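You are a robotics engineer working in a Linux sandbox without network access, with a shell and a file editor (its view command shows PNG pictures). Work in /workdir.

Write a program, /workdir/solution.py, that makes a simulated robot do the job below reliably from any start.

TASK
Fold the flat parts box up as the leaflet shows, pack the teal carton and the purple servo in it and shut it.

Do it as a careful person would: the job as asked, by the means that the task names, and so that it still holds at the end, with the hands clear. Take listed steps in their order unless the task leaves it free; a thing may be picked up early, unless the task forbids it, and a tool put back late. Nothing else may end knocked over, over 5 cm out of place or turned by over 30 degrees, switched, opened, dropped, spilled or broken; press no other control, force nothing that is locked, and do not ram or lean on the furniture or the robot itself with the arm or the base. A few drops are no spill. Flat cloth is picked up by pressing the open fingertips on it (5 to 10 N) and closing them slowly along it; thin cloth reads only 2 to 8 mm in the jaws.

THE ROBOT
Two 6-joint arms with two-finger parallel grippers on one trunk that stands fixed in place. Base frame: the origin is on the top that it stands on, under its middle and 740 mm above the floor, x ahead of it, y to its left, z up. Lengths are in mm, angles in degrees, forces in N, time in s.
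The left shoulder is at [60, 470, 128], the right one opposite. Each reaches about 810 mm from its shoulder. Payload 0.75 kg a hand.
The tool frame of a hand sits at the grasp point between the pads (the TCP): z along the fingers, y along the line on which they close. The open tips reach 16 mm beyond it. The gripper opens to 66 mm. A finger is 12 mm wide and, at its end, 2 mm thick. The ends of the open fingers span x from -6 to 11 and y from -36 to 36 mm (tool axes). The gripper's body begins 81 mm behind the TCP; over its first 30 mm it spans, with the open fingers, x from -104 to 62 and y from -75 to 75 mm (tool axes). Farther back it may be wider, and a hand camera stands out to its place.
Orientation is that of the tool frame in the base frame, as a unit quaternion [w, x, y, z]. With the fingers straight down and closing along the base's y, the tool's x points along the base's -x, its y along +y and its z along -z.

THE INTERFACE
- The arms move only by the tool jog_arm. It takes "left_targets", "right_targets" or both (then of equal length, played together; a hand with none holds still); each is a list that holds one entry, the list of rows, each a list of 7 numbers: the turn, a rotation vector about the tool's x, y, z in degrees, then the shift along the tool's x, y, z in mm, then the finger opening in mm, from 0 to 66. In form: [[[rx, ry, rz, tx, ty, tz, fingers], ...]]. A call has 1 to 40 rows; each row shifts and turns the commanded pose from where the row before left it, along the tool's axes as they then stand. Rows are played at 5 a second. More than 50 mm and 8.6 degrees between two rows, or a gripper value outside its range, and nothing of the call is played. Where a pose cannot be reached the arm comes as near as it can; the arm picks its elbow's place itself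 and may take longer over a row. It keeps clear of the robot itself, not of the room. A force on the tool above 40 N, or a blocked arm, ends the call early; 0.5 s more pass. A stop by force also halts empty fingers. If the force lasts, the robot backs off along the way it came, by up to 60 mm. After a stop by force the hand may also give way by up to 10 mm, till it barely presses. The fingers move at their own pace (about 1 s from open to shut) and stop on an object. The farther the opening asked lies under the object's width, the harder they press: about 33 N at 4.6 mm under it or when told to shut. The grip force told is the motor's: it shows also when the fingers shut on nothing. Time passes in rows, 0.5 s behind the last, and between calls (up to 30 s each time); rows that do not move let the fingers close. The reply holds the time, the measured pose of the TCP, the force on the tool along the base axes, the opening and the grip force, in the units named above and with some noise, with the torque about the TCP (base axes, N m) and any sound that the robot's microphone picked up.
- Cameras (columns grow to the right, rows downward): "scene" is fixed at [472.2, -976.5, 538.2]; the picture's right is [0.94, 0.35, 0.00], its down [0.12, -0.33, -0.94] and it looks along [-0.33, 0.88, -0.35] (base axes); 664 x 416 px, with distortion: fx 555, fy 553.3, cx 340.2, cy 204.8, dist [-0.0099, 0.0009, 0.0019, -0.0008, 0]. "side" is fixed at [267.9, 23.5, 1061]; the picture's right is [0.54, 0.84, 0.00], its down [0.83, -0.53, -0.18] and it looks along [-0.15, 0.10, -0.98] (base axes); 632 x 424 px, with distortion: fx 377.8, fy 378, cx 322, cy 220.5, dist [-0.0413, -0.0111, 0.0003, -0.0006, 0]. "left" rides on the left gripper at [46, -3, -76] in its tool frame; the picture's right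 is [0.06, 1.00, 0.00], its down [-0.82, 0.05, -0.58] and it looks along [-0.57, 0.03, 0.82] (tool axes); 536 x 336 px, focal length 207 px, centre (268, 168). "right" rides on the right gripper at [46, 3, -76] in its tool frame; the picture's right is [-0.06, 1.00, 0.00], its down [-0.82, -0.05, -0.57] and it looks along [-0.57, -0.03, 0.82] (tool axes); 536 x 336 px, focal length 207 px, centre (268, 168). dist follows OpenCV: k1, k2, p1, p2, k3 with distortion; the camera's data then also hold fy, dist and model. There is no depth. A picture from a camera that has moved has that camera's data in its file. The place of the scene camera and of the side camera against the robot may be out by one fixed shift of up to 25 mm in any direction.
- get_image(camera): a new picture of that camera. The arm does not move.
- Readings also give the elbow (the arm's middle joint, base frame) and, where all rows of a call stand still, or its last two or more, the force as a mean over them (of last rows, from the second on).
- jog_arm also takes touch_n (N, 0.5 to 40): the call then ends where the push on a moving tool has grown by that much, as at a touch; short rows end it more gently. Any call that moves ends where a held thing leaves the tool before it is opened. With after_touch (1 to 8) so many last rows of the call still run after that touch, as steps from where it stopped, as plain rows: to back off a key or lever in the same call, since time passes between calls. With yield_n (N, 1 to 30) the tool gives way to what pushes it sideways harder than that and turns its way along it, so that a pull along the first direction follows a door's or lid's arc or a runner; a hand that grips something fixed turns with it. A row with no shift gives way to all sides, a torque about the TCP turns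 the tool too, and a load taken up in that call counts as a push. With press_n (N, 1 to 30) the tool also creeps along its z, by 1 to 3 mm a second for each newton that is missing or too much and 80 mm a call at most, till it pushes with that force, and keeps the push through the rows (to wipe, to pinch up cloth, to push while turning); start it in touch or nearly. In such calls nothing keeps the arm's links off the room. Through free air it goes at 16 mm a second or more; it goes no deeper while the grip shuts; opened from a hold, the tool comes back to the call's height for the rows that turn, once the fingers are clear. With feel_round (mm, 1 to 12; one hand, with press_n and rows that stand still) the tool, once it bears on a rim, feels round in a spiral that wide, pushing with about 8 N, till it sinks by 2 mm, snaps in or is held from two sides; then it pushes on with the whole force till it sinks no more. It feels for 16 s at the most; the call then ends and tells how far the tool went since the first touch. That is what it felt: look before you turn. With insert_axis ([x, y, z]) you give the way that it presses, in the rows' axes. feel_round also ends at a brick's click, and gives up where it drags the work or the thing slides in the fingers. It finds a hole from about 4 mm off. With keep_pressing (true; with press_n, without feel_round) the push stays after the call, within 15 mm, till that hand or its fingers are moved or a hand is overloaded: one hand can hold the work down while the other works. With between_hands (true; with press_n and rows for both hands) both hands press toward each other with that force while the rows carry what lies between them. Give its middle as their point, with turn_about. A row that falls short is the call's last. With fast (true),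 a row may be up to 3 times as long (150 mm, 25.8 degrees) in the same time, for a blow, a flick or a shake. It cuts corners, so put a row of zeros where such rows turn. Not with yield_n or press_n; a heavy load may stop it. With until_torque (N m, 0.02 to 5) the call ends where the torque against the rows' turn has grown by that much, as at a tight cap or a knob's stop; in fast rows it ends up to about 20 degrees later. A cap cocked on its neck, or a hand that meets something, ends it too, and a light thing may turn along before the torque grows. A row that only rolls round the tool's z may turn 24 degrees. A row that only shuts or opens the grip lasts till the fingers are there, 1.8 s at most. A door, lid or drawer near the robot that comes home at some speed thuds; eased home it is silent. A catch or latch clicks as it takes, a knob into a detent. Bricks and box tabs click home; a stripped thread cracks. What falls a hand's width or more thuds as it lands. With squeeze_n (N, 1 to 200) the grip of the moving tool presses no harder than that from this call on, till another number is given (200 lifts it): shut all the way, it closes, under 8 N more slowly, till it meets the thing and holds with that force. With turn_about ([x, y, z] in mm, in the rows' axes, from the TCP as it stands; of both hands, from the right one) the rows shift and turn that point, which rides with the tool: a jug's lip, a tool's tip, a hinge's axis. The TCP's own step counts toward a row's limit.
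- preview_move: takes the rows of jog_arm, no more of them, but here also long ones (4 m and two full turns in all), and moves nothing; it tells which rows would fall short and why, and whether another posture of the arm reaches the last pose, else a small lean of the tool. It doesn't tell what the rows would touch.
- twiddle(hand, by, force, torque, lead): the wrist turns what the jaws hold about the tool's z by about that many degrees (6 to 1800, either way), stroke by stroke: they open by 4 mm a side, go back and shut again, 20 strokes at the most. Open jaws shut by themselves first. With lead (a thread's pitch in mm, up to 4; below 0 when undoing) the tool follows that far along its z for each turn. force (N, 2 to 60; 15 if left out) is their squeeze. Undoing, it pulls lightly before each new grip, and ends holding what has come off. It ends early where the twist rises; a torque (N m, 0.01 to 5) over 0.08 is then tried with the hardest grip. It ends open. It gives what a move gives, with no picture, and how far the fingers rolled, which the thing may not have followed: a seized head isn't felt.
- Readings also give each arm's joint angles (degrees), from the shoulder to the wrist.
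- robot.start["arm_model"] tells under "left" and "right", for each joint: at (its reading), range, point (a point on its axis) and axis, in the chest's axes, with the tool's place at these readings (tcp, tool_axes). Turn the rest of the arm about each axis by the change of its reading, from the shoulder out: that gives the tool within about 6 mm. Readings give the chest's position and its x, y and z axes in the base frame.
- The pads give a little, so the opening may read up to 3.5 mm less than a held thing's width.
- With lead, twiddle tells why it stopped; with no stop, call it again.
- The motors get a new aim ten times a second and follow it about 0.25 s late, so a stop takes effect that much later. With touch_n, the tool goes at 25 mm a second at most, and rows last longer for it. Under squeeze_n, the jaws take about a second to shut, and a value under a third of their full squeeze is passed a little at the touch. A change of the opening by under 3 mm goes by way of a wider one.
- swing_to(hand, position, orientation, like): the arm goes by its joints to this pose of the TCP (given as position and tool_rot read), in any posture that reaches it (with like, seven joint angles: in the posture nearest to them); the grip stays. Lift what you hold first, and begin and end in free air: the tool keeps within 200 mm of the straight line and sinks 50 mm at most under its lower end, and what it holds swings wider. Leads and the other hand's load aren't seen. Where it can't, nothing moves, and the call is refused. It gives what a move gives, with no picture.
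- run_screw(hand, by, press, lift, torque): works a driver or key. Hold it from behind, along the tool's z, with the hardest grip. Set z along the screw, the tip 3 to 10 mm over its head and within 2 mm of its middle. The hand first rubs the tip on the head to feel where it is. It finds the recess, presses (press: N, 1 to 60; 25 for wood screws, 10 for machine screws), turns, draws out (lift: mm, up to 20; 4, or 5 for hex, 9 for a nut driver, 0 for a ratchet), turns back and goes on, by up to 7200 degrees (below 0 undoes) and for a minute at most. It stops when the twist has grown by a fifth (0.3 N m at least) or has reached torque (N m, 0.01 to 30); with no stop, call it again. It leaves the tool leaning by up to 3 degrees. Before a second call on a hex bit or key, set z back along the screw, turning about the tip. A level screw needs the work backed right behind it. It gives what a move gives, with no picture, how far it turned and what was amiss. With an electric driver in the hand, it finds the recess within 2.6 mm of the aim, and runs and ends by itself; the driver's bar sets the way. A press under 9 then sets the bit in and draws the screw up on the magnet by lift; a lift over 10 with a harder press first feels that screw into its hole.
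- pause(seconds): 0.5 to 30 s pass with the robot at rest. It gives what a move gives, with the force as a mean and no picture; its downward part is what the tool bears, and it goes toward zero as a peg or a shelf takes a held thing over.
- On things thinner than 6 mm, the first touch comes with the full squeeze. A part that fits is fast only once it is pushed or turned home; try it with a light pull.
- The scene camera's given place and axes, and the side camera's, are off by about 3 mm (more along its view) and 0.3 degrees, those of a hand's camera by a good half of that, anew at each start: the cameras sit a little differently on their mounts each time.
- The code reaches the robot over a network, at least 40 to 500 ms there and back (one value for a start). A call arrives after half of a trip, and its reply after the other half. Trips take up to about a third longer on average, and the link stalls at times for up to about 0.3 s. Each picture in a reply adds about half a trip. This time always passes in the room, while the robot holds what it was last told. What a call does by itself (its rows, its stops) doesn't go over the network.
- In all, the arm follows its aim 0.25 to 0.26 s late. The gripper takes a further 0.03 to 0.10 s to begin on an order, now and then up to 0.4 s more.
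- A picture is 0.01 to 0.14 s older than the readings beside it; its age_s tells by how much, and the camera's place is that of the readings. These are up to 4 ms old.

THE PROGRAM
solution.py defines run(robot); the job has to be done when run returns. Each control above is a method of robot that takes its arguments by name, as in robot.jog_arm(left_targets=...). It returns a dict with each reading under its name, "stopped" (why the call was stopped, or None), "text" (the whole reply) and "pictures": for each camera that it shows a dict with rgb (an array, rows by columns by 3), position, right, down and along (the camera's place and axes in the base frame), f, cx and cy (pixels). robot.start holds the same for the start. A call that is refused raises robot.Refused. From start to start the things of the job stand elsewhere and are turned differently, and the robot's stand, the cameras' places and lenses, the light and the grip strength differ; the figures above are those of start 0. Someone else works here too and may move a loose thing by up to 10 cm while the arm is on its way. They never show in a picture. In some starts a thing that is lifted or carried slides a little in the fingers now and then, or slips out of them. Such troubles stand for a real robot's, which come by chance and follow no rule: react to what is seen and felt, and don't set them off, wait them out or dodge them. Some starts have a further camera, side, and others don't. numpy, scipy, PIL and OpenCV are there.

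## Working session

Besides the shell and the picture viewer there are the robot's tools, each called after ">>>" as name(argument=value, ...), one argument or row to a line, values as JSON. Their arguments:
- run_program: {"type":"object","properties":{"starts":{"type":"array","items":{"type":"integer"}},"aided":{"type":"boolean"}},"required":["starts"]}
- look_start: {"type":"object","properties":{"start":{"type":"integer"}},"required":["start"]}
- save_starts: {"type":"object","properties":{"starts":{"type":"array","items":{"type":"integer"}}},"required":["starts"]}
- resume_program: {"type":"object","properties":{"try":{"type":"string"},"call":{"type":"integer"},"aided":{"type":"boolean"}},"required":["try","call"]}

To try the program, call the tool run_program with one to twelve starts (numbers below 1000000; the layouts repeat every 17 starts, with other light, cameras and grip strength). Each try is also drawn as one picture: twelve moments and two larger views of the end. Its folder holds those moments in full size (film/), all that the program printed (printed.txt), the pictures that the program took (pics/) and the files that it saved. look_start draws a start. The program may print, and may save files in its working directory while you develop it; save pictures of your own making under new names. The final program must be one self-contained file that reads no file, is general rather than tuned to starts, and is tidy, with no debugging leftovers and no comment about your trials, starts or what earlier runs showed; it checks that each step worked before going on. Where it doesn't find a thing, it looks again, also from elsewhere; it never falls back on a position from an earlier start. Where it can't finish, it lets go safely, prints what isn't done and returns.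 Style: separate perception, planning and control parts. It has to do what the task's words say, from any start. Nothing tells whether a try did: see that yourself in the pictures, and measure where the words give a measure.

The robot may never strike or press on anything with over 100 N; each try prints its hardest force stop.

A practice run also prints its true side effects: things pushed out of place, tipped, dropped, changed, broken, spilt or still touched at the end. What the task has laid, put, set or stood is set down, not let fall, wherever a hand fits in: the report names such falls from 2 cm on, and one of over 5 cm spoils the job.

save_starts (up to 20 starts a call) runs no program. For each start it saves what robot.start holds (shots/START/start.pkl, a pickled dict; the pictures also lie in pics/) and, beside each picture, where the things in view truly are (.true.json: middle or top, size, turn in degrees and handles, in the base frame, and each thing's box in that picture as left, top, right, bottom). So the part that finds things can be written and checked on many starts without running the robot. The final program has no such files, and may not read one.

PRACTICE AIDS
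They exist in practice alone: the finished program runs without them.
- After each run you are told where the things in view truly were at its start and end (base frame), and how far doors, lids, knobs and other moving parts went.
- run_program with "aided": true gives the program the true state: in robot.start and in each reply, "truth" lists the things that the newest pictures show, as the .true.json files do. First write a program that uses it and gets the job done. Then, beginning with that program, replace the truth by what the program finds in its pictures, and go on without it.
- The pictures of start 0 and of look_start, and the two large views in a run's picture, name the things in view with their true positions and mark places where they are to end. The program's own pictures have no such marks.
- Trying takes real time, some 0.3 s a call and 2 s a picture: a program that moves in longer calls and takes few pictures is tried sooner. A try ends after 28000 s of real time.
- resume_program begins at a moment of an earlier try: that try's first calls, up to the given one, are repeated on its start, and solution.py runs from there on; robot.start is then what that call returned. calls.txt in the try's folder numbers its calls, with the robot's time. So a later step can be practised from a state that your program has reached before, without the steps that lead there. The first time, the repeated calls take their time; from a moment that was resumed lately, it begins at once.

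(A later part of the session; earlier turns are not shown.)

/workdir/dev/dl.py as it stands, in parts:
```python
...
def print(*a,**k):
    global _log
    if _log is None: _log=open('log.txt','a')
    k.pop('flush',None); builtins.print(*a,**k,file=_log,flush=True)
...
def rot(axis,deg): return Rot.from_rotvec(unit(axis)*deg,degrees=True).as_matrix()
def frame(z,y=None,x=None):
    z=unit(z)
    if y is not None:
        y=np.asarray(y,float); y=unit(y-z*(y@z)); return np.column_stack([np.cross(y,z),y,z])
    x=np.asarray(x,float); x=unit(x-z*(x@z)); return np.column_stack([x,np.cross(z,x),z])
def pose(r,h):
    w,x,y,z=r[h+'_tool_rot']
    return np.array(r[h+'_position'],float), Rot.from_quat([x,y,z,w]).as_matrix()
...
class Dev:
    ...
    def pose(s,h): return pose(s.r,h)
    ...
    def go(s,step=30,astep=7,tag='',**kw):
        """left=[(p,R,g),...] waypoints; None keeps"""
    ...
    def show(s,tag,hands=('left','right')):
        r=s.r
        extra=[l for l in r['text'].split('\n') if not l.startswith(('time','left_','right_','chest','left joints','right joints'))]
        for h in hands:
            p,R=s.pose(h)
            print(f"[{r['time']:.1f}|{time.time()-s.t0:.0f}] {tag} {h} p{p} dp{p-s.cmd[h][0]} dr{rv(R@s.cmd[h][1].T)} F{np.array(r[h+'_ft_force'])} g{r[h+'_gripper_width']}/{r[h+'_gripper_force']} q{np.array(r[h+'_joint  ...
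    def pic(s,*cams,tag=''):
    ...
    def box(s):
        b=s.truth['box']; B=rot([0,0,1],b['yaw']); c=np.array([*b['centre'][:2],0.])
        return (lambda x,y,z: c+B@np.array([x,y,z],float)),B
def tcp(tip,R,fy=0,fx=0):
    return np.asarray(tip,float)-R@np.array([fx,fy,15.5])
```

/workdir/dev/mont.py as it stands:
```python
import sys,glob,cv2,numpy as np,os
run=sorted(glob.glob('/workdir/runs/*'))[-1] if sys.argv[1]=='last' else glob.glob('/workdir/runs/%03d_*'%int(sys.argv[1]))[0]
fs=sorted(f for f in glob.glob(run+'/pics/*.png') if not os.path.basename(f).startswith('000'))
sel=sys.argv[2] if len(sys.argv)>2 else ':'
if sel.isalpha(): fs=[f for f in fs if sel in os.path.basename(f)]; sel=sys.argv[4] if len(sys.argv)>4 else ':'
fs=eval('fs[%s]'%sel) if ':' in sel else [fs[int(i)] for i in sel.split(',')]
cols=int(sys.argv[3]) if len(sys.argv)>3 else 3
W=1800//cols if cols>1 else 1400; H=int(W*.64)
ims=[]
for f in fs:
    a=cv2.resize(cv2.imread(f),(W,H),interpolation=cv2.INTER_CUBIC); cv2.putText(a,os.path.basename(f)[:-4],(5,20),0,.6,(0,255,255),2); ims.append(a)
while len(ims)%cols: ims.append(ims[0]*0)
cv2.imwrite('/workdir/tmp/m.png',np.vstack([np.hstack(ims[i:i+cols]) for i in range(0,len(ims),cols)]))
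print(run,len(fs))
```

View /workdir/tmp/m.png

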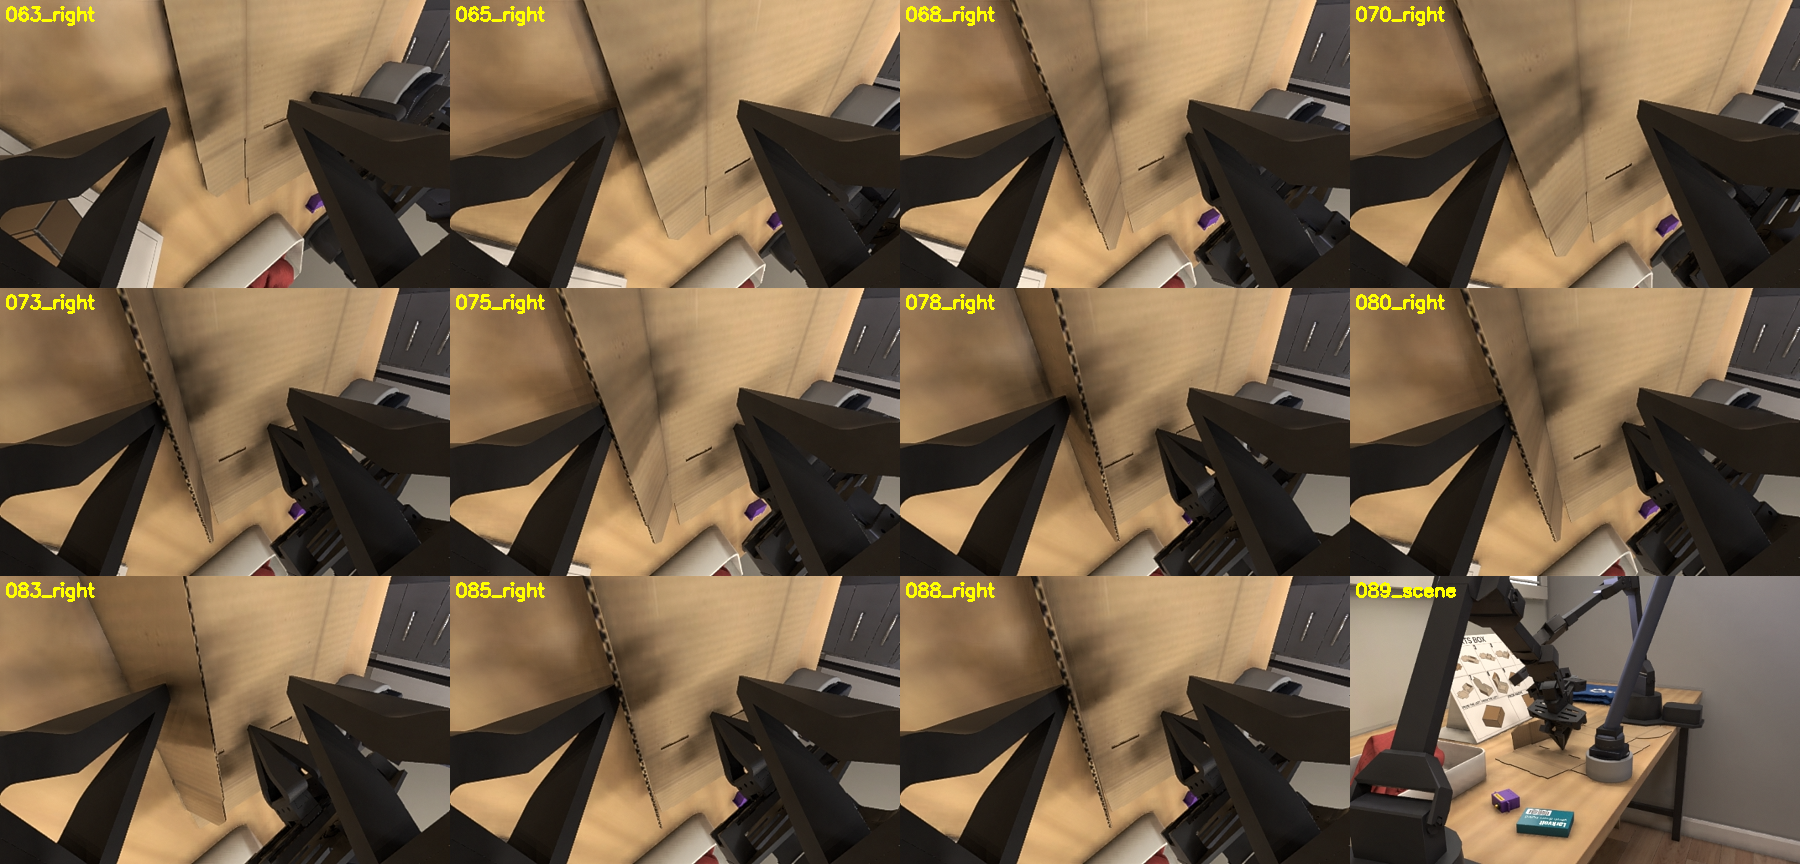

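```bash
cd /workdir && tail -1 runs/008_start12/calls.txt; cat > solution.py <<'E'
import sys; sys.path.insert(0,'/workdir/dev')
from dl import *
def run(robot):
    d=Dev(robot); d.pic('right')
    P,B=d.box()
    RR=frame(B@[.6,0,-1],x=B@[0,1,0])
    fy=33*np.sign(RR[:,1]@B@[-1,0,0])
    T=lambda x,z,R=RR: (tcp(P(x,25,z),R,fy),R,66)
    def A(a,r=42,R=RR):
        a=np.radians(a); return T(-91.5-r*np.cos(a)-1.5*np.sin(a),1.5+r*np.sin(a),R)
    d.go(right=[T(-150,35)],tag='free'); d.pic('right')
    robot.pause(seconds=10); d.pic('right')
    for top,wait in ((130,10),(150,0),(170,0),(170,10)):
        d.go(right=[A(a) for a in range(60,top+1,10)]+[(None,)],step=8,tag='to%d'%top); d.pic('right')
        if wait: d.r=robot.pause(seconds=wait); d.show('waited',['right'])
        d.go(right=[A(a) for a in range(top-10,80,-15)]+[T(-140,38)],step=12,tag='back'); d.pic('right')
    robot.pause(seconds=10); d.pic('right')
    robot.pause(seconds=30); d.pic('right','scene')
E
```

```text
71 113.2 s get_image
```

>>> resume_program(
  try="008_start12",
  call=71,
  aided=true,
)

```text
start 12: the program ran to its end; ended at 219 s after 28 calls; force stops 1, the hardest at 42 N; side effects: post box is still touched; picture: runs/009_start12/film.png
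truly, at the start (base frame, mm): flat parts box middle [150.0, -128.0, 2.0], turned 172.0 degrees; teal carton middle [18.0, 239.0, 8.0], turned 15.0 degrees; flat parts box inside top [150.0, -130.0, 3.0], turned 172.0 degrees; purple servo middle [119.0, 213.0, 10.0], turned -28.0 degrees; red t-shirt middle [337.0, 247.0, 40.0]; flat parts box left side middle [270.0, -146.0, 2.0], turned to 0.0 degrees (shut 90.0, open 0.0); box leaflet middle [475.0, -232.0, 133.0], turned -89.0 degrees; flat parts box left front ear middle [285.0, -40.0, 2.0], turned to -0.0 degrees (shut 90.0, open 0.0); white basket middle [325.0, 265.0, 30.0], turned -90.0 degrees; flat parts box left back ear middle [254.0, -253.0, 2.0], turned to 0.0 degrees (shut 90.0, open 0.0); flat parts box front wall middle [167.0, -19.0, 2.0], turned to -0.0 degrees (shut 90.0, open 0.0); flat parts box wall top middle [171.0, 13.0, 2.0], turned to -0.0 degrees (shut 90.0, open 0.0); flat parts box inner wall middle [176.0, 45.0, 2.0], turned to -0.0 degrees (shut 90.0, open 0.0); flat parts box back wall middle [134.0, -238.0, 2.0], turned to -0.0 degrees (shut 90.0, open 0.0); flat parts box left lid wing middle [226.0, -362.0, 2.0], turned to 0.0 degrees (shut 90.0, open 0.0); flat parts box right side middle [31.0, -111.0, 2.0], turned to -0.0 degrees (shut 90.0, open 0.0)
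truly, at the end (base frame, mm): flat parts box middle [131.0, -135.0, 2.0], turned 164.0 degrees; teal carton middle [18.0, 239.0, 8.0], turned 15.0 degrees; flat parts box inside top [131.0, -136.0, 3.0], turned 164.0 degrees; purple servo middle [119.0, 213.0, 10.0], turned -28.0 degrees; flat parts box left side middle [216.0, -159.0, 31.0], turned to 95.6 degrees (shut 90.0, open 0.0); flat parts box front wall middle [161.0, -28.0, 2.0], turned to 0.0 degrees (shut 90.0, open 0.0); flat parts box wall top middle [170.0, 3.0, 2.0], turned to -0.0 degrees (shut 90.0, open 0.0); flat parts box left back ear middle [208.0, -260.0, 32.0], turned to -42.9 degrees (shut 90.0, open 0.0); flat parts box left front ear middle [263.0, -68.0, 32.0], turned to -42.9 degrees (shut 90.0, open 0.0); flat parts box inner wall middle [179.0, 34.0, 2.0], turned to -0.0 degrees (shut 90.0, open 0.0); flat parts box right front ear middle [44.0, 2.0, 2.0], turned to 0.1 degrees (shut 90.0, open 0.0); flat parts box right side middle [15.0, -102.0, 2.0], turned to 0.0 degrees (shut 90.0, open 0.0); flat parts box back wall middle [101.0, -241.0, 2.0], turned to 0.0 degrees (shut 90.0, open 0.0); flat parts box right back ear middle [-14.0, -205.0, 2.0], turned to 0.1 degrees (shut 90.0, open 0.0); flat parts box left lid wing middle [176.0, -376.0, 2.0], turned to 0.0 degrees (shut 90.0, open 0.0); box leaflet middle [475.0, -232.0, 133.0], turned -89.0 degrees
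truly, parts that move: flat parts box left side turns from 90 (shut) to 0 (open) degrees: 0 at the start, 0 to 160.3 on the way, 95.6 at the end; flat parts box left front ear turns from 90 (shut) to 0 (open) degrees: -0 at the start, -76 to -0 on the way, -42.9 at the end; flat parts box left back ear turns from 90 (shut) to 0 (open) degrees: 0 at the start, -76 to 0 on the way, -42.9 at the end; flat parts box front wall turns from 90 (shut) to 0 (open) degrees: -0 at the start, -0 to 0.1 on the way, 0 at the end; flat parts box wall top turns from 90 (shut) to 0 (open) degrees: -0 at the start, -0 to -0 on the way, -0 at the end; flat parts box inner wall turns from 90 (shut) to 0 (open) degrees: -0 at the start, -0 to -0 on the way, -0 at the end; flat parts box back wall turns from 90 (shut) to 0 (open) degrees: -0 at the start, -0 to 0.2 on the way, 0 at the end; flat parts box left lid wing turns from 90 (shut) to 0 (open) degrees: 0 at the start, 0 to 0 on the way, 0 at the end
```

```bash
cd /workdir && python3 dev/mont.py last -12: 4; dev/L
```

```text
/workdir/runs/009_start12 12
   PIC 1  ([137.0, -136.0, 2.0], 165.0, 0) {'left side': 79.2}
[114.3|3] free right p[ 253.4 -194.3   65.6] dp[-2.4 -0.6  0.3] dr[ 0.2 -0.  -0.1] F[-7.2 -4.8  0.8] g65.9/0.1 q[ 40  15 109  26  76 -45]  
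   PIC 2  ([137.0, -136.0, 2.0], 165.0, 0) {'left side': 64.2}
   PIC 3  ([137.0, -136.0, 2.0], 165.0, 0) {'left side': 64.2}
[129.3|22] to130 right p[ 181.5 -175.1   61.1] dp[ 7.2 -3.2 -2.8] dr[-0.6 -0.1 -0.4] F[9.5 4.4 0. ] g65.9/0.0 q[ 51  10 118  30  70 -38]  
   PIC 4  ([137.0, -136.0, 2.0], 165.0, 0) {'left side': 130.5}
[140.5|34] waited right p[ 181.1 -175.2   61.2] dp[ 6.8 -3.3 -2.7] dr[-0.6 -0.3 -0.5] F[ 7.9  1.  -0.5] g65.9/0.0 q[ 51  10 118  30  70 -38]  
[142.7|38] back right p[ 243.9 -190.9   68.3] dp[-2.2  0.2  0. ] dr[ 0.1  0.1 -0.1] F[-6.9 -6.1 -0.3] g65.9/0.1 q[ 42  14 110  26  76 -44]  
   PIC 5  ([137.0, -136.0, 2.0], 165.0, 0) {'left side': 77.2}
[146.7|45] to150 right p[ 177.3 -174.1   56.7] dp[12.4 -4.7  3.9] dr[-0.5 -0.6 -1.6] F[ 6.5 -5.9 13. ] g65.9/0.1 q[ 51   9 119  30  68 -38]  
   PIC 6  ([137.0, -136.0, 2.0], 165.0, 0) {'left side': 140.5, 'left front ear': -11.4, 'left back ear': -11.4}
[149.8|50] back right p[ 243.4 -191.2   68.1] dp[-2.7 -0.1 -0.2] dr[0.1 0.1 0.1] F[-8.  -5.6 -1. ] g65.9/0.1 q[ 42  14 110  26  76 -44]  
   PIC 7  ([137.0, -136.0, 2.0], 165.0, 0) {'left side': 80.5, 'left back ear': -0.9, 'left front ear': -0.9}
[154.2|56] to170 right p[ 175.8 -172.1   55.2] dp[16.2 -4.2 16.1] dr[-0.2 -0.5 -3.5] F[-2.1 -1.6  3.2] g65.7/0.1 q[ 51   9 120  31  66 -37] in row 16 (right hand): F passed its limit at 42 N (the readin 
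   PIC 8  ([137.0, -136.0, 2.0], 165.0, 0) {'left side': 143.7, 'left front ear': -22.2, 'left back ear': -22.2}
[157.7|61] back right p[ 244.4 -190.7   67.7] dp[-1.7  0.4 -0.6] dr[ 0.2 -0.1  0.1] F[-6.7 -5.4  0. ] g66.1/0.0 q[ 42  14 110  26  76 -45]  
   PIC 9  ([134.0, -136.0, 2.0], 165.0, 0) {'left side': 83.1, 'left back ear': -8.4, 'left front ear': -8.4}
[162.1|67] to170 right p[ 171.2 -171.    51.7] dp[11.6 -3.1 12.6] dr[ 0.3 -0.6 -2.4] F[  2.8 -12.5  32.2] g64.4/0.1 q[ 52   9 120  32  65 -38]  
   PIC 10  ([133.0, -135.0, 2.0], 164.0, 0) {'left side': 151.0, 'left front ear': -40.7, 'left back ear': -40.6}
[173.3|79] waited right p[ 167.8 -169.2   46. ] dp[ 8.2 -1.3  6.9] dr[ 0.3 -0.4 -1.8] F[ 3.  -6.3 19.7] g65.1/0.1 q[ 53  10 120  32  65 -38]  
[176.1|83] back right p[ 244.  -191.1   68.5] dp[-2.1  0.   0.2] dr[ 0.2 -0.1  0.1] F[-5.7 -5.4  0.3] g65.8/0.1 q[ 42  14 110  26  76 -45]  
   PIC 11  ([131.0, -135.0, 2.0], 164.0, 0) {'left side': 95.7, 'left back ear': -43.0, 'left front ear': -43.0}
   PIC 12  ([131.0, -135.0, 2.0], 164.0, 0) {'left side': 95.7, 'left back ear': -43.0, 'left front ear': -43.0}
   PIC 14  ([131.0, -135.0, 2.0], 164.0, 0) {'left side': 95.6, 'left back ear': -42.9, 'left front ear': -42.9}
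```

```bash
cd /workdir && cat > dev/kin.py <<'E'
import numpy as np
from scipy.spatial.transform import Rotation as Rot
class Chain:
    def __init__(s,m,chest=np.array([0,0,128.])):
        i=[0,1,3,4,5,6]
        s.at=np.array(m['at'])[i]; s.rng=np.array(m['range'])[i]; s.pt=np.array(m['point'])[i]+chest
        s.ax=np.array(m['axis'])[i]; s.ax/=np.linalg.norm(s.ax,axis=1)[:,None]
        s.tcp=np.array(m['tcp'])+chest; s.R=Rot.from_matrix(np.array(m['tool_axes']).T).as_matrix()
    def fk(s,q):
        R=np.eye(3); t=np.zeros(3); pts=[]; axs=[]
        for k in range(6):
            pts.append(R@s.pt[k]+t); axs.append(R@s.ax[k])
            Q=Rot.from_rotvec(axs[-1]*np.radians(q[k]-s.at[k])).as_matrix()
            t=Q@(t-pts[-1])+pts[-1]; R=Q@R
        p=R@s.tcp+t; pts=np.array(pts); axs=np.array(axs)
        J=np.vstack([np.cross(axs,p-pts).T,axs.T])
        return p,R@s.R,J,pts
E
python3 - <<'E'
import sys,pickle,glob; sys.path.insert(0,'dev')
from kin import *; from dl import pose,rv
np.set_printoptions(precision=2,suppress=True,linewidth=200)
st=pickle.load(open('shots/12/start.pkl','rb'))
C={h:Chain(st['arm_model'][h]) for h in('left','right')}
D=[];T=[]
for f in sorted(glob.glob('runs/00[6]_*/moves.pkl')):
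    fh=open(f,'rb'); n=0
    while 1:
        try: m=pickle.load(fh)
        except EOFError: break
        r=m['r']
        h='right'
        q=np.array(r[h+'_joint angles'])[[0,1,3,4,5,6]]; p,R,J,_=C[h].fk(q); pm,Rm=pose(r,h)
        pc,Rc=m['cmd'][h]
        dq=np.linalg.solve(J,np.r_[pm-pc,np.radians(rv(Rm@Rc.T))])
        tau=J.T@np.r_[np.array(r[h+'_ft_force'])/1000,r[h+'_wrist_torque']]
        print(m['tag'].ljust(6),'fkerr',p-pm,'dq',np.degrees(dq),'tau',tau)
for f in sorted(glob.glob('runs/00[789]_*/moves.pkl')):
    fh=open(f,'rb'); D=[];T=[]
    while 1:
        try: m=pickle.load(fh)
        except EOFError: break
        r=m['r']; h='right'
        if r['stopped']: break
        q=np.array(r[h+'_joint angles'])[[0,1,3,4,5,6]]; p,R,J,_=C[h].fk(q); pm,Rm=pose(r,h)
        pc,Rc=m['cmd'][h]
        D.append(np.linalg.solve(J,np.r_[pm-pc,np.radians(rv(Rm@Rc.T))]))
        T.append(J.T@np.r_[np.array(r[h+'_ft_force'])/1000,r[h+'_wrist_torque']])
    D=np.array(D);T=np.array(T)
    if len(D)>4: print(f,[(np.polyfit(D[:,k],T[:,k],1).round(2).tolist(),np.corrcoef(D[:,k],T[:,k])[0,1].round(2).item()) for k in range(6)])
E
```

```text
       fkerr [-0.1  -0.09 -0.38] dq [ 0.12 -0.53 -0.37 -0.07  0.12  0.29] tau [ 0.27 -1.15 -0.86  0.14  0.32 -0.  ]
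       fkerr [-0.69 -0.   -0.5 ] dq [ 0.04 -0.6  -0.42  0.13  0.26  0.23] tau [ 0.11 -1.23 -0.74  0.04  0.39 -0.03]
press  fkerr [-0.02 -0.36 -0.2 ] dq [ 0.04 -0.52 -0.26  0.15  0.15  0.18] tau [-0.17 -1.44 -0.87 -0.02  0.34 -0.02]
table  fkerr [-0.72 -0.08 -0.1 ] dq [-0.04 -1.74 -0.95  0.09  1.88  0.79] tau [-0.31 -1.48 -3.01  0.25 -1.13 -0.  ]
in     fkerr [-0.25  0.22 -0.07] dq [-1.68  0.27 -0.58 -0.89  0.47 -0.29] tau [-2.66 -1.46 -5.04 -0.48 -2.57 -0.  ]
up6    fkerr [-0.57 -0.17 -0.44] dq [-2.07  0.87 -0.44 -1.01  0.03 -0.5 ] tau [-2.97  0.02 -4.17 -0.96 -3.3   0.02]
up12   fkerr [-0.19 -0.13  0.1 ] dq [ 0.    0.86 -0.05 -0.31  0.01 -0.4 ] tau [-0.38  0.49 -3.12 -0.03 -2.66 -0.06]
up18   fkerr [ 0.28 -0.27 -0.06] dq [-0.1   0.87 -0.13 -0.32  0.22 -0.38] tau [-0.57  0.9  -3.01 -0.07 -2.76 -0.06]
up26   fkerr [-0.16 -0.04  0.06] dq [-0.19  0.91 -0.12 -0.32  0.09 -0.5 ] tau [-0.81  0.37 -3.32 -0.15 -2.78 -0.01]
up36   fkerr [-0.2  -0.12 -0.25] dq [-0.1   0.69  0.06 -0.3  -0.   -0.51] tau [-0.42  0.58 -2.92 -0.03 -2.57 -0.07]
up44   fkerr [ 0.05  0.09 -0.04] dq [-0.23  0.79 -0.1  -0.41  0.21 -0.48] tau [-0.63  0.33 -3.27 -0.12 -2.67 -0.08]
up48   fkerr [-0.12  0.14 -0.62] dq [-0.23  0.63  0.01 -0.39  0.27 -0.48] tau [-0.67  0.41 -3.22 -0.15 -2.55 -0.09]
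away   fkerr [-0.02  0.33 -0.24] dq [ 0.15 -0.54  0.61 -0.08  0.25 -0.11] tau [ 0.57  0.5   3.14  0.02  1.63 -0.  ]
runs/008_start12/moves.pkl [([96.68, 0.15], 0.98), ([-9.99, -0.56], -0.07), ([292.26, -0.34], 0.96), ([26.93, -0.15], 0.71), ([44.99, -0.44], 0.12), ([5.24, 0.01], 0.51)]
runs/009_start12/moves.pkl [([97.93, 0.47], 0.97), ([39.37, -0.5], 0.19), ([267.19, 0.25], 0.93), ([27.52, -0.3], 0.91), ([-54.7, 0.72], -0.36), ([10.04, 0.02], 0.89)]
```

```bash
cd /workdir && cat > tmp/rect.py <<'E'
import sys,pickle,glob,cv2,json; sys.path.insert(0,'dev')
import numpy as np
from dl import rot
def proj(c,P):
    d=P-c['position']; x=d@c['right']; y=d@c['down']; z=np.maximum(d@c['along'],1e-3); x=x/z; y=y/z
    if 'dist' in c:
        k1,k2,p1,p2,k3=c['dist']; r=x*x+y*y; f=1+k1*r+k2*r*r+k3*r**3
        x,y=x*f+2*p1*x*y+p2*(r+2*x*x),y*f+p1*(r+2*y*y)+2*p2*x*y
    return np.stack([c['f']*x+c['cx'],c.get('fy',c['f'])*y+c['cy']],-1)
def rect(c,ctr,yaw,s=2.8):
    Y,X=np.meshgrid(np.arange(-230,370,1/s),np.arange(-170,170,1/s))
    P=np.stack([X,Y,0*X+3],-1)@rot([0,0,1],yaw).T+[ctr[0],ctr[1],0]
    uv=proj(c,P).astype(np.float32)-.5
    im=cv2.remap(c['rgb'][...,::-1],uv[...,0],uv[...,1],cv2.INTER_CUBIC)
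    return im
def grid(im,s=2.8):
    im=im.copy()
    for y in(-204,-146.6,-140,-81.5,81.5,139.5,292.3,341): 
        for x in(-150,-91.5,0,91.5,150): cv2.drawMarker(im,(int((y+230)*s),int((x+170)*s)),(255,0,0),cv2.MARKER_CROSS,9)
    return im
s=pickle.load(open('shots/4/start.pkl','rb'))
a=grid(rect(s['pictures']['side'],(182,-202),-175.9))
m=pickle.load(open('runs/003_start4/shot001_right.pkl','rb'))
b=grid(rect(m['pic'],(182,-202),-175.9))
o=np.vstack([a,b]); o=np.clip((o.astype(float)-[110,150,180])*2.2+140,0,255).astype(np.uint8)
cv2.imwrite('tmp/a.png',o)
E
python3 tmp/rect.py
```

```text
(no output)
```

View /workdir/tmp/a.png

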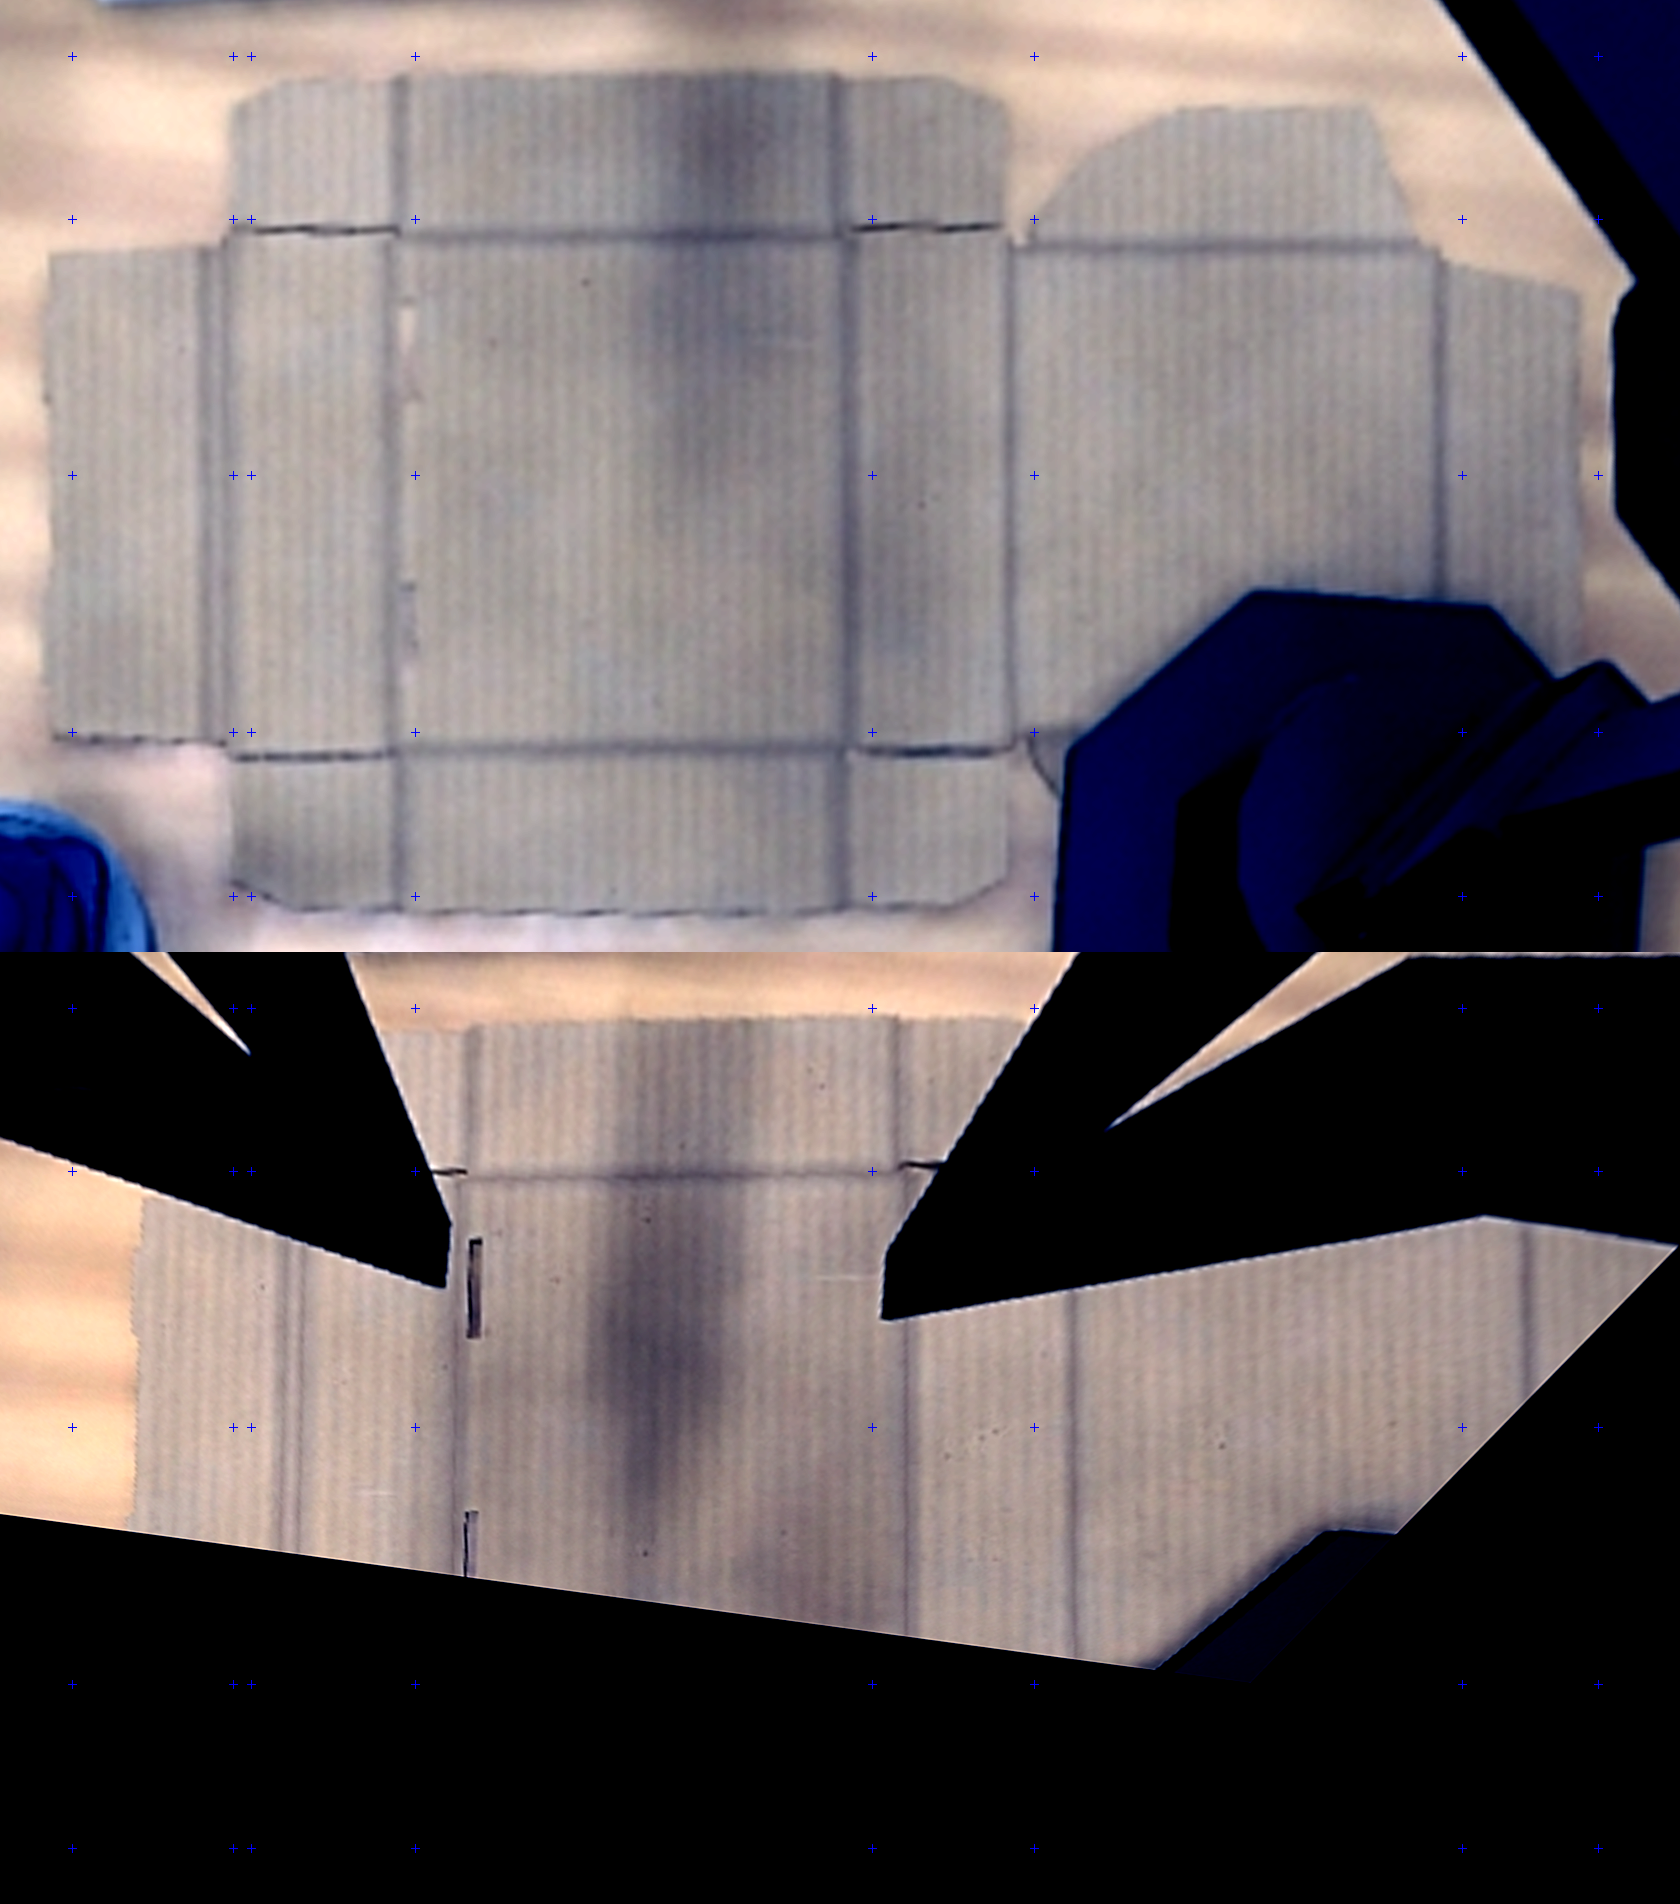

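```bash
cd /workdir; ls; ls runs; cat dev/dl.py; cat dev/kin.py; cat dev/mont.py; cat solution.py
```

```text
dev
pics
runs
shots
solution.py
start0
tmp
002_start4
003_start4
004_start12
005_start12
006_start12
007_start12
008_start12
009_start12
"""development helpers"""
import os, time, sys, pickle
import numpy as np
from scipy.spatial.transform import Rotation as Rot
np.set_printoptions(precision=1, suppress=True, linewidth=200)
DOWN=np.diag([-1.,1,-1])
import builtins
_log=None
def print(*a,**k):
    global _log
    if _log is None: _log=open('log.txt','a')
    k.pop('flush',None); builtins.print(*a,**k,file=_log,flush=True)
def unit(v): v=np.asarray(v,float); return v/np.linalg.norm(v)
def rot(axis,deg): return Rot.from_rotvec(unit(axis)*deg,degrees=True).as_matrix()
def frame(z,y=None,x=None):
    z=unit(z)
    if y is not None:
        y=np.asarray(y,float); y=unit(y-z*(y@z)); return np.column_stack([np.cross(y,z),y,z])
    x=np.asarray(x,float); x=unit(x-z*(x@z)); return np.column_stack([x,np.cross(z,x),z])
def pose(r,h):
    w,x,y,z=r[h+'_tool_rot']
    return np.array(r[h+'_position'],float), Rot.from_quat([x,y,z,w]).as_matrix()
def rv(R): return Rot.from_matrix(R).as_rotvec(degrees=True)
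class Dev:
    def __init__(s,robot):
        s.robot=robot; s.r=robot.start; s.log=[]; s.t0=time.time(); s.truth={}
        if 'left_position' not in s.r:
            s.r=robot.pause(seconds=0.5)
        s.cmd={h:pose(s.r,h) for h in('left','right')}
        s.g={h:(66 if s.r[h+'_gripper_width']>64 else 0 if s.r[h+'_gripper_force']>3 or s.r[h+'_gripper_width']<1.5 else s.r[h+'_gripper_width']) for h in('left','right')}
        s.note(robot.start); s.n=0
    def note(s,r):
        for t in r.get('truth') or []: s.truth[t['name'].replace('flat parts box','').strip() or 'box']=t
    def pose(s,h): return pose(s.r,h)
    def sync(s,h): s.cmd[h]=s.pose(h)
    def seg(s,p,R,p1,R1,g,n):
        v=rv(R.T@R1); rows=[]; Rc=R.copy()
        for i in range(n):
            rows.append([float(a) for a in [*(v/n),*(Rc.T@((p1-p)/n)),g]])
            Rc=Rc@Rot.from_rotvec(v/n,degrees=True).as_matrix()
        return rows
    def go(s,step=30,astep=7,tag='',**kw):
        """left=[(p,R,g),...] waypoints; None keeps"""
        ways={h:kw.pop(h) for h in('left','right') if h in kw}
        rows={h:[] for h in ways}; cur={h:(*s.cmd[h],s.g[h]) for h in ways}
        for i in range(max(map(len,ways.values()))):
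            nxt={}; n=1
            for h,w in ways.items():
                t=w[i] if i<len(w) else (None,None,None)
                t=tuple(t)+(None,)*(3-len(t))
                nxt[h]=tuple(c if a is None else (np.asarray(a,float) if k<2 else a) for k,(a,c) in enumerate(zip(t,cur[h])))
                n=max(n,int(np.ceil(np.linalg.norm(nxt[h][0]-cur[h][0])/step-1e-6)),int(np.ceil(np.linalg.norm(rv(cur[h][1].T@nxt[h][1]))/astep-1e-6)))
            for h in ways:
                rows[h]+=s.seg(cur[h][0],cur[h][1],*nxt[h],n)
            cur=nxt
        N=len(next(iter(rows.values())))
        for k in range(0,N,40):
            s.r=s.robot.jog_arm(**{h+'_targets':[rows[h][k:k+40]] for h in rows},**kw)
            if s.r['stopped']: break
        for h in ways:
            s.cmd[h]=cur[h][:2]; s.g[h]=cur[h][2]
        s.show(tag,ways)
        pickle.dump(dict(tag=tag,cmd=dict(s.cmd),kw=kw,r={k:v for k,v in s.r.items() if k not in('pictures',)}),open('moves.pkl','ab'))
        if s.r['stopped'] or 'press_n' in kw or 'yield_n' in kw:
            for h in ways: s.sync(h)
        return s.r
    def show(s,tag,hands=('left','right')):
        r=s.r
        extra=[l for l in r['text'].split('\n') if not l.startswith(('time','left_','right_','chest','left joints','right joints'))]
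        for h in hands:
            p,R=s.pose(h)
            print(f"[{r['time']:.1f}|{time.time()-s.t0:.0f}] {tag} {h} p{p} dp{p-s.cmd[h][0]} dr{rv(R@s.cmd[h][1].T)} F{np.array(r[h+'_ft_force'])} g{r[h+'_gripper_width']}/{r[h+'_gripper_force']} q{np.array(r[h+'_joint angles'])[[0,1,3,4,5,6]].round().astype(int)}", (r['stopped'] or '').replace('the force on the tool','F')[8:70], [e for e in extra if not e.startswith(('stopped in','stops so far'))] or '',flush=True)
    def pic(s,*cams,tag=''):
        seen={}
        for c in cams:
            r=s.robot.get_image(camera=c); s.note(r)
            for t in r.get('truth') or []: seen[t['name'].replace('flat parts box','').strip() or 'box']=t
            s.n+=1
            pickle.dump(dict(cam=c,pic=r['pictures'][c],truth=r.get('truth'),r={k:v for k,v in s.r.items() if k not in('pictures','text')},tag=tag),open(f'shot{s.n:03d}_{c}.pkl','wb'))
        b=seen.get('box')
        print('   PIC',s.n,tag,b and (b['centre'],b['yaw'],b.get('tilt')),{k:t['now'] for k,t in seen.items() if 'now' in t and abs(t['now'])>0.5},flush=True)
        return r
    def box(s):
        b=s.truth['box']; B=rot([0,0,1],b['yaw']); c=np.array([*b['centre'][:2],0.])
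        return (lambda x,y,z: c+B@np.array([x,y,z],float)),B
def tcp(tip,R,fy=0,fx=0):
    return np.asarray(tip,float)-R@np.array([fx,fy,15.5])
import numpy as np
from scipy.spatial.transform import Rotation as Rot
class Chain:
    def __init__(s,m,chest=np.array([0,0,128.])):
        i=[0,1,3,4,5,6]
        s.at=np.array(m['at'])[i]; s.rng=np.array(m['range'])[i]; s.pt=np.array(m['point'])[i]+chest
        s.ax=np.array(m['axis'])[i]; s.ax/=np.linalg.norm(s.ax,axis=1)[:,None]
        s.tcp=np.array(m['tcp'])+chest; s.R=Rot.from_matrix(np.array(m['tool_axes']).T).as_matrix()
    def fk(s,q):
        R=np.eye(3); t=np.zeros(3); pts=[]; axs=[]
        for k in range(6):
            pts.append(R@s.pt[k]+t); axs.append(R@s.ax[k])
            Q=Rot.from_rotvec(axs[-1]*np.radians(q[k]-s.at[k])).as_matrix()
            t=Q@(t-pts[-1])+pts[-1]; R=Q@R
        p=R@s.tcp+t; pts=np.array(pts); axs=np.array(axs)
        J=np.vstack([np.cross(axs,p-pts).T,axs.T])
        return p,R@s.R,J,pts
import sys,glob,cv2,numpy as np,os
run=sorted(glob.glob('/workdir/runs/*'))[-1] if sys.argv[1]=='last' else glob.glob('/workdir/runs/%03d_*'%int(sys.argv[1]))[0]
fs=sorted(f for f in glob.glob(run+'/pics/*.png') if not os.path.basename(f).startswith('000'))
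sel=sys.argv[2] if len(sys.argv)>2 else ':'
if sel.isalpha(): fs=[f for f in fs if sel in os.path.basename(f)]; sel=sys.argv[4] if len(sys.argv)>4 else ':'
fs=eval('fs[%s]'%sel) if ':' in sel else [fs[int(i)] for i in sel.split(',')]
cols=int(sys.argv[3]) if len(sys.argv)>3 else 3
W=1800//cols if cols>1 else 1400; H=int(W*.64)
ims=[]
for f in fs:
    a=cv2.resize(cv2.imread(f),(W,H),interpolation=cv2.INTER_CUBIC); cv2.putText(a,os.path.basename(f)[:-4],(5,20),0,.6,(0,255,255),2); ims.append(a)
while len(ims)%cols: ims.append(ims[0]*0)
cv2.imwrite('/workdir/tmp/m.png',np.vstack([np.hstack(ims[i:i+cols]) for i in range(0,len(ims),cols)]))
print(run,len(fs))
import sys; sys.path.insert(0,'/workdir/dev')
from dl import *
def run(robot):
    d=Dev(robot); d.pic('right')
    P,B=d.box()
    RR=frame(B@[.6,0,-1],x=B@[0,1,0])
    fy=33*np.sign(RR[:,1]@B@[-1,0,0])
    T=lambda x,z,R=RR: (tcp(P(x,25,z),R,fy),R,66)
    def A(a,r=42,R=RR):
        a=np.radians(a); return T(-91.5-r*np.cos(a)-1.5*np.sin(a),1.5+r*np.sin(a),R)
    d.go(right=[T(-150,35)],tag='free'); d.pic('right')
    robot.pause(seconds=10); d.pic('right')
    for top,wait in ((130,10),(150,0),(170,0),(170,10)):
        d.go(right=[A(a) for a in range(60,top+1,10)]+[(None,)],step=8,tag='to%d'%top); d.pic('right')
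        if wait: d.r=robot.pause(seconds=wait); d.show('waited',['right'])
        d.go(right=[A(a) for a in range(top-10,80,-15)]+[T(-140,38)],step=12,tag='back'); d.pic('right')
    robot.pause(seconds=10); d.pic('right')
    robot.pause(seconds=30); d.pic('right','scene')
```

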